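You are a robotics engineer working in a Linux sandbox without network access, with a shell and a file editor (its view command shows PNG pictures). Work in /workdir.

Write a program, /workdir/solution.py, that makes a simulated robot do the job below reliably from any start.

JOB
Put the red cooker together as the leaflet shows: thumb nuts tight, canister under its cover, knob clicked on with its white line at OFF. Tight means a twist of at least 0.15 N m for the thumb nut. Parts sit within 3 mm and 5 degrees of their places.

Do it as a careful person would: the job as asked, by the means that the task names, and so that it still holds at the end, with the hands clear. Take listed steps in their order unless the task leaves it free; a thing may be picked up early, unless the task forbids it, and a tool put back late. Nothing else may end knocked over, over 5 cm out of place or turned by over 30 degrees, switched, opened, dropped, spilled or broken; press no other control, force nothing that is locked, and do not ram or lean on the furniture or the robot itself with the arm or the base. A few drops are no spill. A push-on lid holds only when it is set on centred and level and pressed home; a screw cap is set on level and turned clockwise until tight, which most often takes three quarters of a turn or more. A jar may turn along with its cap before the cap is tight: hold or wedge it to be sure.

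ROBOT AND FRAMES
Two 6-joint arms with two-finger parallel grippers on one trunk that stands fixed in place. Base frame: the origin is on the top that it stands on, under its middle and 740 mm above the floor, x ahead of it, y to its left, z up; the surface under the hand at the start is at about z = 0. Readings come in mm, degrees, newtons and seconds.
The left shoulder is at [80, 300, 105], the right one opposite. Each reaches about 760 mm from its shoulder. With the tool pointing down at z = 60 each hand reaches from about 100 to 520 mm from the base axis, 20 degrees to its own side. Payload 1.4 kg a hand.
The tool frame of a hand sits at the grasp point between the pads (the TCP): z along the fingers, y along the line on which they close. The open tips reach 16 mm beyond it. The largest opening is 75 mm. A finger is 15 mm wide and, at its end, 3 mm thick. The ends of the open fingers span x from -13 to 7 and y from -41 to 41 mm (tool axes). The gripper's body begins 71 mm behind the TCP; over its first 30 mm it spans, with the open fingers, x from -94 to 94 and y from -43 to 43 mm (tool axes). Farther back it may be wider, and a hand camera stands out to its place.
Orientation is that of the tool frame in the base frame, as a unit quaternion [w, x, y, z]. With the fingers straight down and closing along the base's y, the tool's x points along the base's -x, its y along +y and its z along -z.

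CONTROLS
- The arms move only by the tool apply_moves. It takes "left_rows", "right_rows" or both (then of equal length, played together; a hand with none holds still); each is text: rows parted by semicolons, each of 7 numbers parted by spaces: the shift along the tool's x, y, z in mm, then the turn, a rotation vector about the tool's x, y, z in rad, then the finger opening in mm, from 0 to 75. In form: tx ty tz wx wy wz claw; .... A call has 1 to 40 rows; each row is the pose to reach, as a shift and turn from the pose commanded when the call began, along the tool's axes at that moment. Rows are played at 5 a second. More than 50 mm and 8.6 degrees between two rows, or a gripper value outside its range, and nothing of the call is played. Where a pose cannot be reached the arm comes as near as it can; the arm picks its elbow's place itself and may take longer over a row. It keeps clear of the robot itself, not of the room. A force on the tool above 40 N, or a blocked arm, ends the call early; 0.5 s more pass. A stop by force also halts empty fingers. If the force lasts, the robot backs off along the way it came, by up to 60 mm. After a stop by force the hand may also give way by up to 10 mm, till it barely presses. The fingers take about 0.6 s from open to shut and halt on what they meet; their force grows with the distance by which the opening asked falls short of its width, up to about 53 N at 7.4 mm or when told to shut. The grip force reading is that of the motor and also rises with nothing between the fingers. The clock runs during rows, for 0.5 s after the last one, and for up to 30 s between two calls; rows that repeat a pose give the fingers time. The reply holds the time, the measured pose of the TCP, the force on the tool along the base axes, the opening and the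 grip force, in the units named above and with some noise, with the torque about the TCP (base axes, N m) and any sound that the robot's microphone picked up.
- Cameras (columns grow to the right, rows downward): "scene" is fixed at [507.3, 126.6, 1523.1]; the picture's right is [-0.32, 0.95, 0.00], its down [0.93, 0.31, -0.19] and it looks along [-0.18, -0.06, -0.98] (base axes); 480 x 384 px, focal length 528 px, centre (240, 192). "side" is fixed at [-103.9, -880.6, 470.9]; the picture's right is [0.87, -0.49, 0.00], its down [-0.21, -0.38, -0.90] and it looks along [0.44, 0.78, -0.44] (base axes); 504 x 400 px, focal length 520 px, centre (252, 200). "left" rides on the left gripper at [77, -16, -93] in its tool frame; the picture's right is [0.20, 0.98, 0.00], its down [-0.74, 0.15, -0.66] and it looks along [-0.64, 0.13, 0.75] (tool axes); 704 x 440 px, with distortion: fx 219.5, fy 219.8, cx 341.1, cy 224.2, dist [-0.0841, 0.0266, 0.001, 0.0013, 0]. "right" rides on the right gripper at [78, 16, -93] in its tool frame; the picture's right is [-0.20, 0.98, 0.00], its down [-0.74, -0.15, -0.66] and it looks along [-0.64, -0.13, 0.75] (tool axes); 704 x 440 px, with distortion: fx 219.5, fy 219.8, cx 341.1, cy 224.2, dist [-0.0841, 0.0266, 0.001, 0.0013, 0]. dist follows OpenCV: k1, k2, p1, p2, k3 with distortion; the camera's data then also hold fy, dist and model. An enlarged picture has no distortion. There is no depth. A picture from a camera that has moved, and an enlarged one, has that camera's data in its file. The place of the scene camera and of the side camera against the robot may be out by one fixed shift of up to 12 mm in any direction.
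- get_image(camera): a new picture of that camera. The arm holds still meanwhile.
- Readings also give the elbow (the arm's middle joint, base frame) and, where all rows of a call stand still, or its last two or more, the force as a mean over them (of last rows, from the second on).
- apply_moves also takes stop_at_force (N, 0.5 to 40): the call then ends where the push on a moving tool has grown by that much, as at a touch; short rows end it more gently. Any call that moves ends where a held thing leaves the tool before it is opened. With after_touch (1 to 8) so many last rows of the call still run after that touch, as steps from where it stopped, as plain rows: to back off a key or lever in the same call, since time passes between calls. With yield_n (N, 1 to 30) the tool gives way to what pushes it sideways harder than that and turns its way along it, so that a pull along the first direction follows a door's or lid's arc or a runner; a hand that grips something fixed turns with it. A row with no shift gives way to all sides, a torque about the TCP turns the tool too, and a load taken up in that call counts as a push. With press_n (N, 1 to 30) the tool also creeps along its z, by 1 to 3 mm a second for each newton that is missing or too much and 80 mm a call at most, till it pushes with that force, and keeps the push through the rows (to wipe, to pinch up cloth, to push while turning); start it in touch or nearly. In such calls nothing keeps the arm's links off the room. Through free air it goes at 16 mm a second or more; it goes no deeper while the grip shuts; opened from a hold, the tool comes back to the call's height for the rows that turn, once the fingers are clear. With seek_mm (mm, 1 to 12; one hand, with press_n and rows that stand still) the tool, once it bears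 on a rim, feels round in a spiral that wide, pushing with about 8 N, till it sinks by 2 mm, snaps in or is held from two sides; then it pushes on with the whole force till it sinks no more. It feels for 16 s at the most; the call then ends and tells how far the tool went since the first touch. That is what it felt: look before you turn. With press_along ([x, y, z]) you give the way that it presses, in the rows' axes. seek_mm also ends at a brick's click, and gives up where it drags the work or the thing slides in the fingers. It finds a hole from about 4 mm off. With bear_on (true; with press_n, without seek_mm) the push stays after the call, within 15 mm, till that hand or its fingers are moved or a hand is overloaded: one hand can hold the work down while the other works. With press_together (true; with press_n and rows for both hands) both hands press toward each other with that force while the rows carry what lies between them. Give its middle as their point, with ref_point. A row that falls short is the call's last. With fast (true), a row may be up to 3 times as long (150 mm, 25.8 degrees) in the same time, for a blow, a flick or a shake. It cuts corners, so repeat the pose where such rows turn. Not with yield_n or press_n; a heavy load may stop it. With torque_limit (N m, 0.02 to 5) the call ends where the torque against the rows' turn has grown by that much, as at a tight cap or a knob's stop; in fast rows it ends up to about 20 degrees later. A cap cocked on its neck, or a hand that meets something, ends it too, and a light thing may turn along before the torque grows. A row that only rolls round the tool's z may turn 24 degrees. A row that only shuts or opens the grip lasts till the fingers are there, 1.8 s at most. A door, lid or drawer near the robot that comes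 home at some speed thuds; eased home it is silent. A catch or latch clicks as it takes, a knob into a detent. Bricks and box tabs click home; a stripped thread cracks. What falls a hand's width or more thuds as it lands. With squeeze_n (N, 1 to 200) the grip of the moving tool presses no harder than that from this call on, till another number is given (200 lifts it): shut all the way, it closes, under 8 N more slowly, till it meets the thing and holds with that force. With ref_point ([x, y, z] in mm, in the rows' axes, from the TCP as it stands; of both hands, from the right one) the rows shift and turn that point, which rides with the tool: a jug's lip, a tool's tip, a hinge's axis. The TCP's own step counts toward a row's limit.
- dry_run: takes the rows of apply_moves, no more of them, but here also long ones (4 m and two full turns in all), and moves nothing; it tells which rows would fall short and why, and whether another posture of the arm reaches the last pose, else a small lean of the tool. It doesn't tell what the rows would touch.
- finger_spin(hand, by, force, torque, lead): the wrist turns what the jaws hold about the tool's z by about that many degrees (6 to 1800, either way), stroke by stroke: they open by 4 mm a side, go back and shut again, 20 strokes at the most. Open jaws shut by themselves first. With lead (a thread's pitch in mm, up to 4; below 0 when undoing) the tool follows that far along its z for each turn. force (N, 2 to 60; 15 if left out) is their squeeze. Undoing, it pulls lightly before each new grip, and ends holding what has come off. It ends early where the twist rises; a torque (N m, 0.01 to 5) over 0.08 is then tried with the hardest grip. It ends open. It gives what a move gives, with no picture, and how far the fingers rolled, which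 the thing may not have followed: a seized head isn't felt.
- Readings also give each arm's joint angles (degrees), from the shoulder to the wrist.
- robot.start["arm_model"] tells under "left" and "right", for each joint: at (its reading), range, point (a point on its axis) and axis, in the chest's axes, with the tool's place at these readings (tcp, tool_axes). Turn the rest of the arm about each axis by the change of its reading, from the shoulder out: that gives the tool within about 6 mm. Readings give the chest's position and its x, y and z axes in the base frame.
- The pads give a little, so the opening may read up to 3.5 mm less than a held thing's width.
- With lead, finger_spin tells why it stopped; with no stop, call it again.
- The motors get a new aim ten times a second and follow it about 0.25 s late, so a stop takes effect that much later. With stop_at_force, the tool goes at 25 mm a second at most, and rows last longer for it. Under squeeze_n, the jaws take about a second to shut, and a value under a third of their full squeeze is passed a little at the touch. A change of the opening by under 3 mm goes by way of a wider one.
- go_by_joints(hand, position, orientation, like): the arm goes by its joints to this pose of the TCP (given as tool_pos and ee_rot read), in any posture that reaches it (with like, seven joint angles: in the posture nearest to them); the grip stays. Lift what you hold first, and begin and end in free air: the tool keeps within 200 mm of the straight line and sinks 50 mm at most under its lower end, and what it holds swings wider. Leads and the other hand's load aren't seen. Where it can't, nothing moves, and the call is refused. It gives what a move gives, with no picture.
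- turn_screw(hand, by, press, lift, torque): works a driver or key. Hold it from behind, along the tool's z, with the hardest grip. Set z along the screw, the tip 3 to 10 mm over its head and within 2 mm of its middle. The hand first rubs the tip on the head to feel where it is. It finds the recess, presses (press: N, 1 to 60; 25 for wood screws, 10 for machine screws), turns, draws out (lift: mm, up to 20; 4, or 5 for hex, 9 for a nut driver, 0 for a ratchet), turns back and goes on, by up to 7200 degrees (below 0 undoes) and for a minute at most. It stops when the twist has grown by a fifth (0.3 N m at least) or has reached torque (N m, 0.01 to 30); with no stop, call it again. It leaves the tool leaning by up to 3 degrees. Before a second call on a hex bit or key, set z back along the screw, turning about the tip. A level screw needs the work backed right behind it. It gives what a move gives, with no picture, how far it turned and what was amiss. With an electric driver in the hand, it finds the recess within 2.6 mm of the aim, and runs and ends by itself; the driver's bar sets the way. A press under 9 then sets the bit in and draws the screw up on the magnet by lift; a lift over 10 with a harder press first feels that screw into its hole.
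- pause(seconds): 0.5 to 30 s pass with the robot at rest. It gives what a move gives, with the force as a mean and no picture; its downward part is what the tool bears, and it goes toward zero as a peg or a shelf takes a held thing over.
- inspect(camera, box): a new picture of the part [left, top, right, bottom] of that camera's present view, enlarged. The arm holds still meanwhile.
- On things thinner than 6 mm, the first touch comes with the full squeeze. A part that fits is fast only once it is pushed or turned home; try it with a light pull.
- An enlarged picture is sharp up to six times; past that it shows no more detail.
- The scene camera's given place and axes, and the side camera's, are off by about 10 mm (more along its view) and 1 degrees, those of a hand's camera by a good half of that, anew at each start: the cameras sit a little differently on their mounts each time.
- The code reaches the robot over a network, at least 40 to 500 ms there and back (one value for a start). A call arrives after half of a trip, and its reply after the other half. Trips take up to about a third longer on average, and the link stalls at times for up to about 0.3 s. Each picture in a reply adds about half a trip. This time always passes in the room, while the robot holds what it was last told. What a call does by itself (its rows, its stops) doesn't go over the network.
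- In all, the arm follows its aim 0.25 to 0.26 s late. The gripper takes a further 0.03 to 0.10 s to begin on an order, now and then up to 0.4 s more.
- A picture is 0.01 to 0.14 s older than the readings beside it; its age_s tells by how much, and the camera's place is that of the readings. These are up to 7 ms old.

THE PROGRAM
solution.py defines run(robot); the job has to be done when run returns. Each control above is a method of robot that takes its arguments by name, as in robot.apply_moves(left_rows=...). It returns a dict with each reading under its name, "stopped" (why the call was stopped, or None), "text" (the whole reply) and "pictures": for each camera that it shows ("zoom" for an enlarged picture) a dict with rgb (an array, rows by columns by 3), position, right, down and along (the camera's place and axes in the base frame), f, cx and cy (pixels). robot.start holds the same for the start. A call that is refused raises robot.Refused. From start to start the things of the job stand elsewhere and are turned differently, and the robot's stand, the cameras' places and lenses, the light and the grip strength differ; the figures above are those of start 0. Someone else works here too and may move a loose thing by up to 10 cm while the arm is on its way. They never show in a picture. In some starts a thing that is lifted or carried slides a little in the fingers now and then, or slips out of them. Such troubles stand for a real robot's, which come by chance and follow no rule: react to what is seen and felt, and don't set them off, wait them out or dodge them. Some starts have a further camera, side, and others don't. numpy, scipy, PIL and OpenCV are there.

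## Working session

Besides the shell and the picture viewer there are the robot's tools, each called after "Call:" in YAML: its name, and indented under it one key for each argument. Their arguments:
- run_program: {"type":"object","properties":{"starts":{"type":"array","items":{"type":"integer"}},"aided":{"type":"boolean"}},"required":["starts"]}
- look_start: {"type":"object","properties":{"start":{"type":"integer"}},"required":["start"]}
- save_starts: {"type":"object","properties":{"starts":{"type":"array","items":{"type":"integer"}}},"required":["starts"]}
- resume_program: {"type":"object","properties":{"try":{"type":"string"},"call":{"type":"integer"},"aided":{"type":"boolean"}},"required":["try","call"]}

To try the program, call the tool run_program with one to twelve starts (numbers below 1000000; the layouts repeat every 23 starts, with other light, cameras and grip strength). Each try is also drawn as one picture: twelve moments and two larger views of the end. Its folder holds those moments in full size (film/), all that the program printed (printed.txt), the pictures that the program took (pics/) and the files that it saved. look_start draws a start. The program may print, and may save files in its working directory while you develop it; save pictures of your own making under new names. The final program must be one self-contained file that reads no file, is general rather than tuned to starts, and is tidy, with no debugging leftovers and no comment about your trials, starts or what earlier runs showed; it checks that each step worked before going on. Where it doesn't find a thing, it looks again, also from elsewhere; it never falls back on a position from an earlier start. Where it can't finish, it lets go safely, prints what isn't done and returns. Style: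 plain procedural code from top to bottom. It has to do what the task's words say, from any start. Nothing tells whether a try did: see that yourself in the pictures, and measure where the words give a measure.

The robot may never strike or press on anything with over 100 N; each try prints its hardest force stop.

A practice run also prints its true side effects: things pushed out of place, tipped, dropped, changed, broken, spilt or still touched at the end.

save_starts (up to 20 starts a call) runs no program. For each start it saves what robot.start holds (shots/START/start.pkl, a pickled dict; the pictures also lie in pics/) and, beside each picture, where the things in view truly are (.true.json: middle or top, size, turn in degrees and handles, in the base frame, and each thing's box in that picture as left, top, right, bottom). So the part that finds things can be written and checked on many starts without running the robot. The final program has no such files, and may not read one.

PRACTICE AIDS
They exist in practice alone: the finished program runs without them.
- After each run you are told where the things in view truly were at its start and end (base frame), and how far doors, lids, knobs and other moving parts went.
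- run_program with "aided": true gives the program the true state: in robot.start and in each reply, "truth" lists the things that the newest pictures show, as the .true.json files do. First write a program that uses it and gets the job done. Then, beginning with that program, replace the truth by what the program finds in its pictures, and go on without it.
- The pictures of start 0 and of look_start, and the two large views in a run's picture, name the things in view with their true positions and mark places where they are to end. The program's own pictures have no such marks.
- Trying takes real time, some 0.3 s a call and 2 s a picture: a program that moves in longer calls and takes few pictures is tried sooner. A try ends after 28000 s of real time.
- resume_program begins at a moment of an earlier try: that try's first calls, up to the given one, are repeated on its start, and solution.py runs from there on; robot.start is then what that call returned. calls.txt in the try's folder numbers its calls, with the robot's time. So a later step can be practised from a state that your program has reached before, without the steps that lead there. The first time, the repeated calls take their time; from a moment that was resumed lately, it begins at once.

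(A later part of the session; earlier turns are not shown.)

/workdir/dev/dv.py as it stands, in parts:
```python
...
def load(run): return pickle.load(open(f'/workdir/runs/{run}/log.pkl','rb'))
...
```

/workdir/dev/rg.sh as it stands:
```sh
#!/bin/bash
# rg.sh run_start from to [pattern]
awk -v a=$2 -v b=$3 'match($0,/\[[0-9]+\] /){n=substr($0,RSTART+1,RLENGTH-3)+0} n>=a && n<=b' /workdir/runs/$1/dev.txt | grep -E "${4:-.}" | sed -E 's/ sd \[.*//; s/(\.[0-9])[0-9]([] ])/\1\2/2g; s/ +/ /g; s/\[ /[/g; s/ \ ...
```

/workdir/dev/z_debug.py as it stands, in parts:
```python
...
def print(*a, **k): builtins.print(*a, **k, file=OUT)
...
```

```bash
cd /workdir; W=230 dev/rg.sh 030_start133 826 894 '.' | grep -v identify | uniq | cut -c1-230; python3 - <<'E'
import pickle
L=pickle.load(open('/workdir/runs/030_start133/log.pkl','rb'))
for e in L:
    if 836<=e[0]<=856 and e[1] in('apply_moves','pause'):
        r=e[3]; print(e[0],len(e[2].get('left_rows','').split(';')),r['left_tool_pos'],r['left_force'],r['left_finger_gap'],r['left_joint angles'],[(t['name'][-6:],t['centre'],t['yaw'],t['tilt']) for t in r.get('truth',[]) if t['name'] in('canister cover',)])
E
```

```text
[827] look_at_cooker 0.54 d [-0.2 -0.3 1.2] a [-0.2 -0.0 -0.0]
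[828] sits 0.65 d [-1.3 -0.0 0.7] a [0.2 0. -0.1]
[828] sits 0.65 d [-1.3 -0.0 0.8] a [0.2 0.0 -0.1]
[828] off_seat [1.3 1.14 0.2] [0.0 -1.3 0.7 0.2 0. -0.1] [([394.0, 122.0, 41.0], -91.0, 1)]
[828] TRUE [([367.0, 235.0, 42.0], -91.0, 0, {}), ([394.0, 122.0, 41.0], -91.0, 1, {})]
[828] PLAN canister cover left cost 0.9 from [403.74 -107.7 5.5] tilt 0 to [398.0 122.5 66.] seated True lean 20 w 55.6 t=2708 cpu=322
[831] look_at 0.91 d [5.7 -7.5 10.4] a [0.5 -1.3 0.1]
[831] look_at 0.91 d [0.1 -0.0 0.0] a [0.4 -1.2 -0.0]
[831] PLAN canister cover left cost 1.6 from [409.58 -115.2 16.0] tilt 1 to [398.0 122.5 66.] seated True lean 20 w 55.6 t=2717 cpu=324
[834] look_at 0.89 d [0.2 1.5 -0.9] a [0.0 -0.1 0.2]
[834] look_at 0.89 d [0.1 -0.0 0.0] a [0.4 -1.2 -0.0]
[838] look_at 0.87 d [-1.0 -2.3 0.0] a [-0.0 -0.0 -0.1]
[838] look_at 0.87 d [0.0 -0.1 0.0] a [0.3 -1.2 -0.0]
[841] sink left -2.0 [6.9, -7.0, 4.9] [-1.23 0.6]
[842] gap 0 -> 55.6 53.8
[845] look_in_hand 0.22 d [-0.8 1.0 0.0] a [0.1 -0.3 -0.2]
[845] look_in_hand 0.83 d [-3.2 2.7 -3.4] a [-0.3 0.1 0.3]
[845] look_in_hand 0.83 d [-3.2 2.7 -3.4] a [-0.3 0.1 0.2]
[846] !! apply_moves stopped in row 2 (left hand): the force on the tool passed its limit at 40 N (the readings are from after the stop); the commanded pose is now the measured one stopped in row 2 (left hand): the force on the to
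[846] SETBACK the left arm was held up
Setback: the left arm was held up.
[855] sink left 25.5 [-0.5, 1.3, 11.5] [-1.42 1.0]
[856] gap 69.6 -> 69.2 0.0
[857] TRUE [([367.0, 235.0, 42.0], -91.0, 0, {}), ([429.0, 563.0, 21.0], 44.0, 0, {})]
[859] follow_cooker 0.49 d [-0.7 0.0 -0.0] a [0.4 -0.1 -0.1]
[859] follow_cooker 0.49 d [-0.7 0.0 -0.0] a [0.5 -0.0 19.8]
[860] SEARCH None | missing []
[861] SEARCH None | missing []
[861] PLAN canister cover left cost 0.1 from [428.34 565.6 11.4] tilt 1 to [398.0 122.5 66.] seated True lean 5 w 55.6 t=2795 cpu=335
[864] look_at 0.86 d [0.7 0.1 -2.3] a [-0.1 -0.7 -0.5]
[864] look_at 0.86 d [-0.0 0.1 0.0] a [0.4 -0.6 -0.0]
[867] look_at 0.80 d [-0.7 -0.2 0.2] a [0.0 -0.0 0.2]
[867] look_at 0.80 d [-0.0 0.1 0.0] a [0.5 -0.5 -0.0]
[870] sink left -0.3 [7.8, 6.3, 0.9] [0.23 -0.7]
[871] gap 0 -> 55.2 53.6
[873] look_in_hand 0.78 d [0.3 0.4 0.2] a [-0.0 -0.1 -0.1]
[873] look_in_hand 0.78 d [0.3 0.5 0.2] a [-0.0 -0.1 -0.1]
[873] look_in_hand 0.78 d [0.2 0.5 0.2] a [-0.1 -0.1 -0.1]
[875] look_at_cooker 0.60 d [2.0 0.9 0.6] a [0.5 -0.1 -0.0]
[876] look_in_hand 0.71 d [0.3 0.0 0.2] a [0.1 0.0 0.1]
[876] look_in_hand 0.71 d [0.3 0.0 0.3] a [0.1 0.1 0.1]
[876] look_in_hand 0.71 d [0.4 0.0 0.3] a [0.0 0.1 0.0]
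[878] look_at_cooker 0.62 d [-0.2 0.4 0.6] a [0.0 -0.1 0.0]
[879] look_in_hand 0.72 d [0.0 0.2 0.3] a [0.0 0.0 0.1]
[879] look_in_hand 0.73 d [0.0 0.2 0.3] a [0.1 0.0 0.1]
[879] look_in_hand 0.73 d [0. 0.2 0.3] a [0.1 0.0 0.1]
[883] swoop [-0.02 0.1 -0.6 -0.0 0.0 0.2]
[887] sink left 0.7 [7.5, -3.3, 12.5] [-0.82 -0.6]
[888] look_at_cooker 0.69 d [-1.7 -1.3 -0.7] a [-0.0 -0.2 -0.1]
[889] look_in_hand 0.79 d [-0.2 0.0 0.4] a [-0.1 0.0 -0.]
[889] look_in_hand 0.79 d [-0.2 0.0 0.4] a [-0.2 0.1 -0.0]
[889] off_seat [0.65 0.0 0.2] [-0.0 0.6 -0.2 0.1 -0.0 -0.1] [([396.0, 123.0, 79.0], -91.0, 0)]
[890] gap 69.6 -> 69.2 0.1
[892] look_at_cooker 0.66 d [-0.3 0.2 0.0] a [-0.2 0.3 -0.0]
[893] sits 0.81 d [0.6 -0.1 -0.2] a [-0.1 -0.2 -0.2]
[893] sits 0.81 d [0.6 -0.2 -0.2] a [-0.1 -0.2 -0.2]
[893] off_seat [0.71 0.2 0.3] [0.1 0.6 -0.2 -0.1 -0.2 -0.2] [([396.0, 123.0, 79.0], -91.0, 0)]
[893] TRUE [([367.0, 235.0, 42.0], -91.0, 0, {}), ([396.0, 123.0, 79.0], -91.0, 0, {})]
The cooker is put together.
[894] END t=2896 cpu=346
836 2 [398.2, -125.5, 73.4] [-6.3, 7.3, -1.7] 75.2 [49.5, 58.4, 0.0, 29.8, 70.8, 73.7, -40.0] [(' cover', [400.0, -110.0, 21.0], -94.0, 0)]
837 1 [398.1, -125.3, 73.3] [-5.2, 6.0, -2.0] 75.2 [49.5, 58.4, 0.0, 29.7, 70.9, 73.7, -40.0] [(' cover', [400.0, -110.0, 21.0], -94.0, 0)]
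839 4 [393.9, -124.6, 61.2] [8.3, -8.3, 0.9] 75.2 [49.8, 58.3, 0.0, 32.6, 69.5, 73.8, -39.9] [(' cover', [400.0, -110.0, 21.0], -94.0, 0)]
840 4 [396.2, -127.3, 52.5] [8.2, -9.6, 1.9] 75.2 [49.8, 58.5, 0.0, 34.2, 67.3, 73.8, -39.9] [(' cover', [400.0, -110.0, 21.0], -94.0, 0)]
841 4 [395.8, -126.6, 49.2] [6.9, -7.0, 4.9] 74.8 [49.7, 57.7, 0.0, 36.6, 65.8, 73.8, -39.9] [(' cover', [400.0, -110.0, 21.0], -94.0, 0)]
842 4 [398.0, -129.5, 51.4] [-7.7, 8.5, -3.5] 55.6 [49.8, 57.1, 0.0, 37.4, 64.4, 73.8, -40.0] [(' cover', [403.0, -113.0, 24.0], -94.0, 1)]
843 7 [403.9, -134.7, 71.8] [1.7, -2.3, -2.8] 55.6 [49.7, 62.6, 0.0, 22.4, 72.7, 73.8, -40.2] [(' cover', [397.0, -106.0, 24.0], -95.0, 1)]
844 1 [401.1, -130.7, 66.1] [-15.1, 17.2, -14.6] 55.6 [49.6, 62.3, 0.0, 23.9, 72.9, 73.8, -40.2] [(' cover', [399.0, -108.0, 32.0], -95.0, 1)]
846 18 [400.7, -129.6, 70.4] [0.1, 1.5, 0.1] 55.6 [49.6, 61.9, 0.0, 23.8, 73.3, 73.9, -40.2] [(' cover', [399.0, -108.0, 39.0], -95.0, 1)]
847 1 [400.5, -129.7, 69.8] [0.7, -1.0, 0.7] 55.6 [49.6, 61.9, 0.0, 23.9, 73.3, 73.9, -40.2] [(' cover', [399.0, -108.0, 38.0], -95.0, 1)]
848 8 [401.4, -129.7, 99.4] [3.6, -4.0, 1.0] 55.6 [49.6, 55.4, 0.0, 30.4, 69.3, 74.0, -40.2] [(' cover', [405.0, -115.0, 70.0], -95.0, 5)]
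849 40 [423.0, 522.5, 179.9] [5.2, 3.7, 1.5] 55.2 [-32.6, 17.2, 0.0, 74.4, 58.7, 88.9, 5.8] [(' cover', [427.0, 512.0, 149.0], 36.0, 5)]
850 10 [426.1, 574.0, 62.6] [-0.7, 0.6, 1.4] 55.2 [-37.9, 29.5, 0.0, 82.2, 44.5, 89.4, 8.8] [(' cover', [430.0, 560.0, 35.0], 44.0, 2)]
852 4 [424.4, 573.4, 51.0] [-0.2, 0.6, 2.1] 55.2 [-37.8, 29.6, 0.0, 84.7, 41.9, 89.8, 8.8] [(' cover', [428.0, 559.0, 23.0], 44.0, 1)]
853 2 [425.1, 575.4, 49.7] [-4.4, -2.6, -0.5] 55.2 [-37.8, 29.7, 0.0, 85.0, 41.1, 90.4, 9.0] [(' cover', [429.0, 562.0, 22.0], 44.0, 1)]
854 3 [425.3, 576.7, 48.1] [-1.2, -0.1, 4.7] 55.2 [-37.7, 29.8, 0.0, 85.1, 40.7, 90.9, 9.1] [(' cover', [429.0, 563.0, 21.0], 44.0, 0)]
855 2 [425.2, 576.7, 47.3] [-0.5, 1.3, 11.5] 55.2 [-37.6, 29.8, 0.0, 85.3, 40.6, 91.0, 9.1] [(' cover', [429.0, 563.0, 21.0], 44.0, 0)]
856 4 [425.7, 577.6, 44.9] [0.9, 0.0, 1.1] 69.2 [-37.8, 30.1, 0.0, 85.6, 39.9, 90.8, 9.2] [(' cover', [429.0, 563.0, 21.0], 44.0, 0)]
```

```bash
cd /workdir; W=220 dev/rg.sh 030_start129 559 663 'PLAN|swoop|sink|off_seat|look_at_seat|sits|SETB' | uniq; echo; W=220 dev/rg.sh 030_start135 535 580 'PLAN|swoop|sink|off_seat|look_at|sits|SETB' | uniq
```

```text
[559] sits 0.44 d [-1.1 -0.3 -1.7] a [0.2 0.2 -0.]
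[559] sits 0.58 d [-2.1 0.0 -1.] a [-0.1 -0.4 -0.0]
[559] off_seat [2.23 -0.7 0.4] [-1.9 -1.0 -0.9 -0.1 -0.4 -0.0] [([358.0, 74.0, 97.0], 21.0, 0)]
[559] PLAN pot prong right cost 3.7 from [259.1 -327.68 4.2] tilt 0 to [428.5 73.8 63.] seated True lean 30 w 56.0 t=2293 cpu=261
[571] sink left -0.6 [-0.5, 0.7, 2.6] [-0.05 -0.8]
[578] look_at_seat 0.66 d [0.6 -0.3 -0.] a [0. 0. -0.]
[584] look_at_seat 0.66 d [0.6 -0.3 -0.] a [0. 0. -0.]
[589] swoop [-0.66 1.1 -0.8 -0.1 -0.0 -0.2]
[592] sink left 13.0 [4.8, 1.6, 9.9] [-0.79 -0.2]
[595] off_seat [2.53 10.7 1.1] [2.0 2.0 10.6 1.0 -0.2 0.3] [([428.0, 72.0, 101.0], 1.0, 1)]
[601] look_at_seat 0.65 d [0.5 -0.3 -0.0] a [0. 0. -0.]
[601] look_at_seat 0.65 d [0.6 -0.3 -0.] a [0. 0. -0.]
[606] swoop [-1.54 -0.9 -0.6 0.0 0.1 -0.0]
[608] sink left 13.0 [4.1, 1.9, 9.3] [-1.76 -0.1]
[610] off_seat [1.4 12.65 1.1] [-1.1 -0.1 12.4 1.0 -0.3 0.2] [([424.0, 70.0, 103.0], 1.0, 1)]
[616] look_at_seat 0.65 d [0.6 -0.1 -0.] a [0. 0. -0.]
[621] swoop [0.31 -1.0 1.2 0.2 0.0 -0.1]
[623] sink left 14.6 [5.6, 3.8, 7.5] [-0.49 -0.7]
[626] off_seat [2.8 13.43 0.6] [-0.3 -2.6 13.1 0.1 -0.5 0.3] [([425.0, 69.0, 103.0], 1.0, 1)]
[632] look_at_seat 0.66 d [0.4 -0.2 -0.] a [0. 0. -0.]
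[632] look_at_seat 0.66 d [0.5 -0.2 -0.] a [0. 0. -0.]
[636] swoop [0.34 0.0 0.1 -0.1 0.0 -0.0]
[642] sink left 0.2 [6.2, 3.6, 7.4] [0.55 -0.1]
[644] off_seat [1. 0.12 0.7] [0.5 1.0 -0.1 0.2 -0.6 0.2] [([427.0, 73.0, 89.0], 1.0, 1)]
[650] sits 0.48 d [0.9 0.3 -0.8] a [-0.4 0.3 -0.0]
[650] sits 0.61 d [1.9 4.3 -1.1] a [3.9 -0.7 -1.2]
[650] off_seat [2.95 -0.6 4.2] [1.8 4.3 -1.1 3.9 -0.7 -1.2] [([427.0, 73.0, 89.0], 0.0, 0)]
[650] SETBACK the pot prong does not sit in its place
[657] off_seat [2.01 1.8 4.7] [1.4 3.7 1.1 4.4 -1.0 -1.2] [([427.0, 73.0, 89.0], 0.0, 0)]
[657] PLAN pot prong left cost 2.3 from [430.84 74.1 64.1] tilt 0 to [430.8 74.1 63.] seated True lean 25 w 56.0 t=2563 cpu=285
[660] off_seat [2.66 -0.2 0.8] [2.2 -0.4 -0.6 0.2 0.7 -0.3] [([427.0, 73.0, 89.0], 0.0, 0)]
[662] sits 0.33 d [0.3 -0.1 -0.4] a [0.3 0.1 0.1]
[662] sits 0.74 d [2.1 -0.8 -1.3] a [0.5 1.2 -0.7]
[662] off_seat [2.95 -0.7 1.6] [2.1 -0.8 -1.3 0.5 1.2 -0.7] [([427.0, 73.0, 89.0], 0.0, 0)]
[662] PLAN pot prong right cost 0.9 from [261. -280.78 4.3] tilt 0 to [362.6 8.1 63.] seated True lean 15 w 56.0 t=2582 cpu=292

[535] look_at_seat 0.80 d [-0.7 0.4 0.] a [-0. 0. 0.]
[539] look_at_cooker 0.66 d [0.1 -0.6 0.8] a [0.0 0.0 -0.0]
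[540] look_at_seat 0.72 d [-0.7 0.5 0.] a [0. -0. -0.]
[540] look_at_seat 0.71 d [-0.7 0.5 0.] a [0. -0. 0.]
[545] swoop [0.22 0.2 0.4 -0.0 0.0 -0.1]
[548] sink left 0.6 [3.8, -4.7, 5.9] [0.81 0.8]
[549] look_at_cooker 0.66 d [1.3 -0.6 -0.9] a [-0.0 -0.0 0.1]
[550] off_seat [1.37 -0.2 0.7] [-1. -0.8 -0.6 0.7 0.2 -0.1] [([375.0, 182.0, 97.0], 144.0, 1)]
[553] look_at_cooker 0.70 d [-0.6 -0.3 0.5] a [-0.0 -0.0 -0.1]
[554] sits 0.45 d [-0.7 0.7 -1.6] a [-0.1 0.3 0.]
[554] sits 0.64 d [-0.6 -0. -1.8] a [2.3 -6.1 -0.]
[554] off_seat [1.19 1.3 6.5] [0.1 -0.6 -1.8 2.3 -6.1 -0.] [([375.0, 181.0, 97.0], 144.0, 0)]
[554] SETBACK the burner cap does not sit in its place
[564] off_seat [1.23 1.6 6.7] [-0.3 -0.0 -1.7 1.1 -6.6 -14.9] [([375.0, 181.0, 97.0], 144.0, 0)]
[564] PLAN burner cap left cost 0.0 from [376.96 180.8 86.5] tilt 0 to [376.9 180.8 86.5] seated True lean 10 w 58 t=2258 cpu=204
[566] look_at_cooker 0.69 d [0.7 0.4 -1.4] a [0.2 -0.0 0.3]
[567] look_at 0.52 d [3.6 1.0 -6.3] a [0.0 -1.4 0.]
[567] look_at 0.51 d [-0.5 0.0 0.8] a [0.1 -0.6 0.0]
[567] off_seat [2.19 -3.8 0.4] [-0.5 2.1 -4.0 0.3 -0.2 74.7] [([375.0, 181.0, 97.0], 144.0, 0)]
[568] look_at_cooker 0.69 d [0. -0.0 0.0] a [0.0 0.0 -0.0]
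[569] sits 0.35 d [0.2 0.8 -1.5] a [-0.4 0.2 0.]
[569] sits 0.51 d [0.1 0.4 -2.2] a [6.2 -1.9 0.0]
[569] off_seat [1.05 0.9 6.5] [-0.4 0.1 -2.2 6.2 -1.9 0.0] [([375.0, 181.0, 97.0], 144.0, 0)]
[569] off_seat [1.35 -0.3 6.7] [-0.4 -0.2 -3.7 6.4 -1.9 0.] [([375.0, 181.0, 97.0], 144.0, 0)]
[569] PLAN burner cap left cost 0.0 from [378.08 181.2 86.5] tilt 0 to [378.0 181.2 86.5] seated True lean 10 w 58 t=2272 cpu=208
[571] look_at_cooker 0.68 d [-0.2 0.5 -1.4] a [0.2 -0.0 0.0]
[572] look_at 0.50 d [2.9 1.0 -6.5] a [-0.1 -1.7 -0.0]
[572] look_at 0.49 d [-0.5 0.0 0.9] a [0.0 -0.7 0.0]
[572] off_seat [2.41 -3.9 0.5] [-0.6 2.3 -4.1 0.3 -0.4 74.9] [([375.0, 181.0, 97.0], 144.0, 0)]
[573] look_at_cooker 0.69 d [0.0 0.0 0.0] a [0.0 0. -0.0]
[574] sits 0.37 d [0.5 0.8 -1.7] a [-0.6 0.2 0.]
[574] sits 0.53 d [0.2 0.3 -2.4] a [6.2 -2.0 -0.0]
[574] off_seat [0.91 0.8 6.6] [-0.3 0.2 -2.4 6.2 -2.0 -0.0] [([375.0, 181.0, 97.0], 144.0, 0)]
[574] off_seat [1.24 -0.5 6.8] [-0.4 -0.1 -3.9 6.5 -2.0 -0.0] [([375.0, 181.0, 97.0], 144.0, 0)]
[574] PLAN burner cap left cost 0.0 from [378.24 181.7 86.5] tilt 0 to [378.2 181.7 86.5] seated True lean 10 w 58 t=2290 cpu=213
[576] look_at_cooker 0.69 d [-0.4 -0.0 -1.4] a [0.2 -0.0 -0.0]
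[577] look_at 0.51 d [2.4 0.5 -6.3] a [-0.0 -1.5 -0.]
[577] look_at 0.50 d [-0.4 0.0 0.7] a [0.0 -0.7 -0.]
[577] off_seat [2.32 -3.9 0.4] [-0.6 2.2 -4.1 0.2 -0.4 75.0] [([375.0, 181.0, 97.0], 144.0, 0)]
[578] look_at_cooker 0.69 d [0.0 -0.0 -0.0] a [-0.0 -0.0 -0.0]
[579] sits 0.39 d [0.4 0.9 -1.7] a [-0.4 0.3 0.]
[579] sits 0.46 d [2.6 0.5 -4.6] a [0.8 -0.6 -0.2]
[579] off_seat [1.02 -1.4 0.6] [-0.9 0.4 -1.7 -0.4 0.3 0.] [([375.0, 181.0, 97.0], 144.0, 0)]
[579] PLAN pot prong left cost 1.5 from [265.54 -180.4 4.6] tilt 0 to [312.1 181.0 63.] seated True lean 20 w 56.0 t=2311 cpu=219
```

```bash
cd /workdir; for a in "133 276 330" "135 307 334" "94 734 748" "115 746 778" "55 233 262"; do set -- $a; echo == $1; W=200 dev/rg.sh 030_start$1 $2 $3 'PLAN|REVIEW|SEARCH|look_at |SETB|sink' | uniq; done; grep -h "SEARCH" runs/030_start94/dev.txt runs/030_start115/dev.txt | grep knob | cut -c1-220
```

```text
== 133
[277] PLAN thumb nut right cost 2.3 from [554.95 -203. 4.3] tilt 0 to [130. 25.8 4.] seated False lean 20 w 26 t=1286 cpu=148
[281] look_at 0.75 d [-1.7 -4.5 -10.7] a [-0.9 0.3 -0.0]
[281] look_at 0.74 d [0.2 -0.0 -0.2] a [-0.3 0.0 0.0]
[284] look_at 0.02 d [-2.1 6.3 -1.5] a [0.3 -0.4 0.]
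[284] look_at 0.02 d [-0.3 0.0 0.2] a [0.0 -0.0 -0.]
[285] look_at 0.02 d [13.3 11.3 18.3] a [-2.0 -6.2 0.]
[285] look_at 0.02 d [0.2 1.7 0.3] a [-0. 0.0 0.]
[286] REVIEW thumb nut [553.51 -207.3 2.3] 0.3335685412892787 False
[286] SETBACK the thumb nut does not lie as it seemed to
[294] SEARCH None | missing ['thumb nut']
[296] SEARCH None | missing ['thumb nut']
[299] SEARCH None | missing ['thumb nut']
[302] SEARCH None | missing ['thumb nut']
[305] SEARCH None | missing ['thumb nut']
[309] SEARCH left | missing ['thumb nut']
[312] SEARCH left | missing ['thumb nut']
[315] SEARCH left | missing ['thumb nut']
[318] SEARCH left | missing ['thumb nut']
[322] SEARCH left nut 13 | missing []
[322] PLAN thumb nut right cost 2.0 from [524.11 -273.2 4.1] tilt 0 to [130. -64.1 4.] seated False lean 10 w 26 t=1408 cpu=172
[326] look_at 0.71 d [-6.4 -14.9 -10.1] a [-1.0 -0.1 0.0]
[326] look_at 0.71 d [-0.0 0.1 0.2] a [-0.3 -0.1 0.0]
[326] PLAN thumb nut right cost 2.0 from [517.66 -287.8 -5.8] tilt 0 to [130. -64.1 4.] seated False lean 10 w 26 t=1431 cpu=180
[328] look_at 0.73 d [0.6 -0.1 0.1] a [-0.3 -0.1 -0.0]
[328] look_at 0.73 d [-0.0 0.0 0.0] a [-0.3 -0.0 -0.]
[330] look_at 0.78 d [-0.0 0.3 -0.0] a [-0.5 0.1 0.0]
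[330] look_at 0.78 d [0.0 -0.0 -0.0] a [-0.6 0.0 -0.]
== 135
[308] PLAN thumb nut right cost 2.5 from [598.31 -330.3 -4.0] tilt 1 to [160. -76.9 4.] seated False lean 20 w 26 t=1513 cpu=138
[311] look_at 0.75 d [-0.5 3.0 1.4] a [0.2 0.4 -0.]
[311] look_at 0.76 d [0.0 -0.0 -0.0] a [-0.1 0.3 0.]
[316] look_at 0.02 d [-2.2 -0.5 0.5] a [-0.0 0.9 0.0]
[316] look_at 0.02 d [-0.3 -0.0 0.0] a [0.0 -0.0 0.]
[317] look_at 0.07 d [9.0 -12.9 16.7] a [-8.7 -15.0 -0.0]
[317] look_at 0.04 d [0.5 0.4 -0.5] a [-0.0 0.0 -0.]
[318] REVIEW thumb nut [597.92 -327.1 6.3] 0.35022635388316586 False
[318] SETBACK the thumb nut does not lie as it seemed to
[328] SEARCH None nut 9 | missing []
[329] SEARCH None | missing []
[329] PLAN thumb nut right cost 3.5 from [647.83 -256.1 3.7] tilt 0 to [190. -16.9 4.] seated False lean 35 w 26 t=1576 cpu=154
[332] look_at 0.74 d [-4.7 -8.4 -7.3] a [-0.9 0.0 -0.]
[332] look_at 0.73 d [0.0 -0.0 -0.0] a [-0.5 0.0 -0.0]
[332] PLAN thumb nut right cost 3.2 from [643.15 -264.5 -3.6] tilt 1 to [190. -16.9 4.] seated False lean 30 w 26 t=1595 cpu=161
== 94
[736] REVIEW control knob [325.44 -479.7 13.2] 0.0 True
[736] SETBACK no hand can bring the control knob to its place
[742] SEARCH None | missing []
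[743] SEARCH None | missing []
[743] PLAN control knob right cost 0.2 from [325.44 -479.7 0.] tilt 0 to [253.9 -89.0 72.8] seated True lean 5 w 11.6 t=2825 cpu=299
[745] look_at 0.75 d [3.0 2.8 -1.8] a [-0.0 0.4 0.6]
[745] look_at 0.75 d [0.0 0.0 0.0] a [-0.0 0.2 0.0]
[748] look_at 0.67 d [-0.2 -0.3 -0.4] a [-0.1 0.0 0.0]
[748] look_at 0.67 d [-0.0 0.0 0.0] a [-0.2 0.1 0.]
== 115
[748] REVIEW control knob [626.84 -569.1 18.3] 110.0 False
[748] SETBACK no hand can bring the control knob to its place
[761] SEARCH None | missing ['control knob']
[770] SEARCH None | missing ['control knob']
[774] SEARCH None knob 6/y0 | missing []
[774] PLAN control knob right cost 2.5 from [213.31 -393.3 3.9] tilt 0 to [220. -444.4 4.] seated False lean 5 w 11.6 t=2714 cpu=291
[777] look_at 0.71 d [-5.7 -2.9 2.8] a [-0.6 -1.4 0.3]
[777] look_at 0.69 d [0.1 -0.0 -0.0] a [-0.4 -0.1 -0.0]
== 55
[234] PLAN thumb nut right cost 6.4 from [687.54 -372. 3.0] tilt 0 to [430. -556.5 4.] seated False lean 45 w 26 t=1257 cpu=147
[237] look_at 0.68 d [13.1 -1.2 3.4] a [-0.0 -0.5 0.0]
[237] look_at 0.68 d [0.0 -0. 0.0] a [-0.0 -0.4 0.]
[237] PLAN thumb nut right cost 7.0 from [700.59 -373.2 6.5] tilt 0 to [430. -556.5 4.] seated False lean 45 w 26 t=1271 cpu=151
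[240] look_at 0.69 d [4.6 -0.8 1.5] a [-0.0 -0.1 -0.]
[240] look_at 0.69 d [0.0 -0.0 0.0] a [-0.0 -0.4 0.0]
[245] look_at 0.69 d [1.1 0.8 1.0] a [-0. -0.4 -1.7]
[245] look_at 0.69 d [0.1 -0.0 -0.0] a [-0.0 -0.8 -0.0]
[246] sink left 26.7 [-14.5, 2.4, 15.5] [3.06 -0.6]
[246] SETBACK the fingers do not get round the thumb nut
[255] SEARCH None | missing []
[256] SEARCH None | missing []
[256] PLAN thumb nut right cost 10.6 from [706.23 -373.2 9.1] tilt 1 to [430. -556.5 4.] seated False lean 45 w 26 t=1314 cpu=160
[259] look_at 0.73 d [-7.4 -0.4 -3.5] a [0.1 0.3 -0.]
[259] look_at 0.72 d [0.0 0.0 0.0] a [0.0 -0.4 0.]
[85] SEARCH None pan 8/y-1 cover 16/y-0 canister 3/y0 ring 6 nut 4 nut 5/t90:90 cap 6 prong 5/y-0 prong 5/y-0 prong 5/y-0 prong 4/y0 knob 12/y127/t180:0 | missing ['burner base']
[92] SEARCH None pan 5/y0 cover 21/y-0 canister 2/y0 cap 4 prong 6/y-0 prong 6/y-0 prong 6/y0 prong 5/y0 knob 453/y-8/t110:0 | missing ['flame ring', 'thumb nut', 'burner base']
[761] SEARCH None  | missing ['control knob']
[770] SEARCH None  | missing ['control knob']
[774] SEARCH None knob 6/y0 | missing []
```

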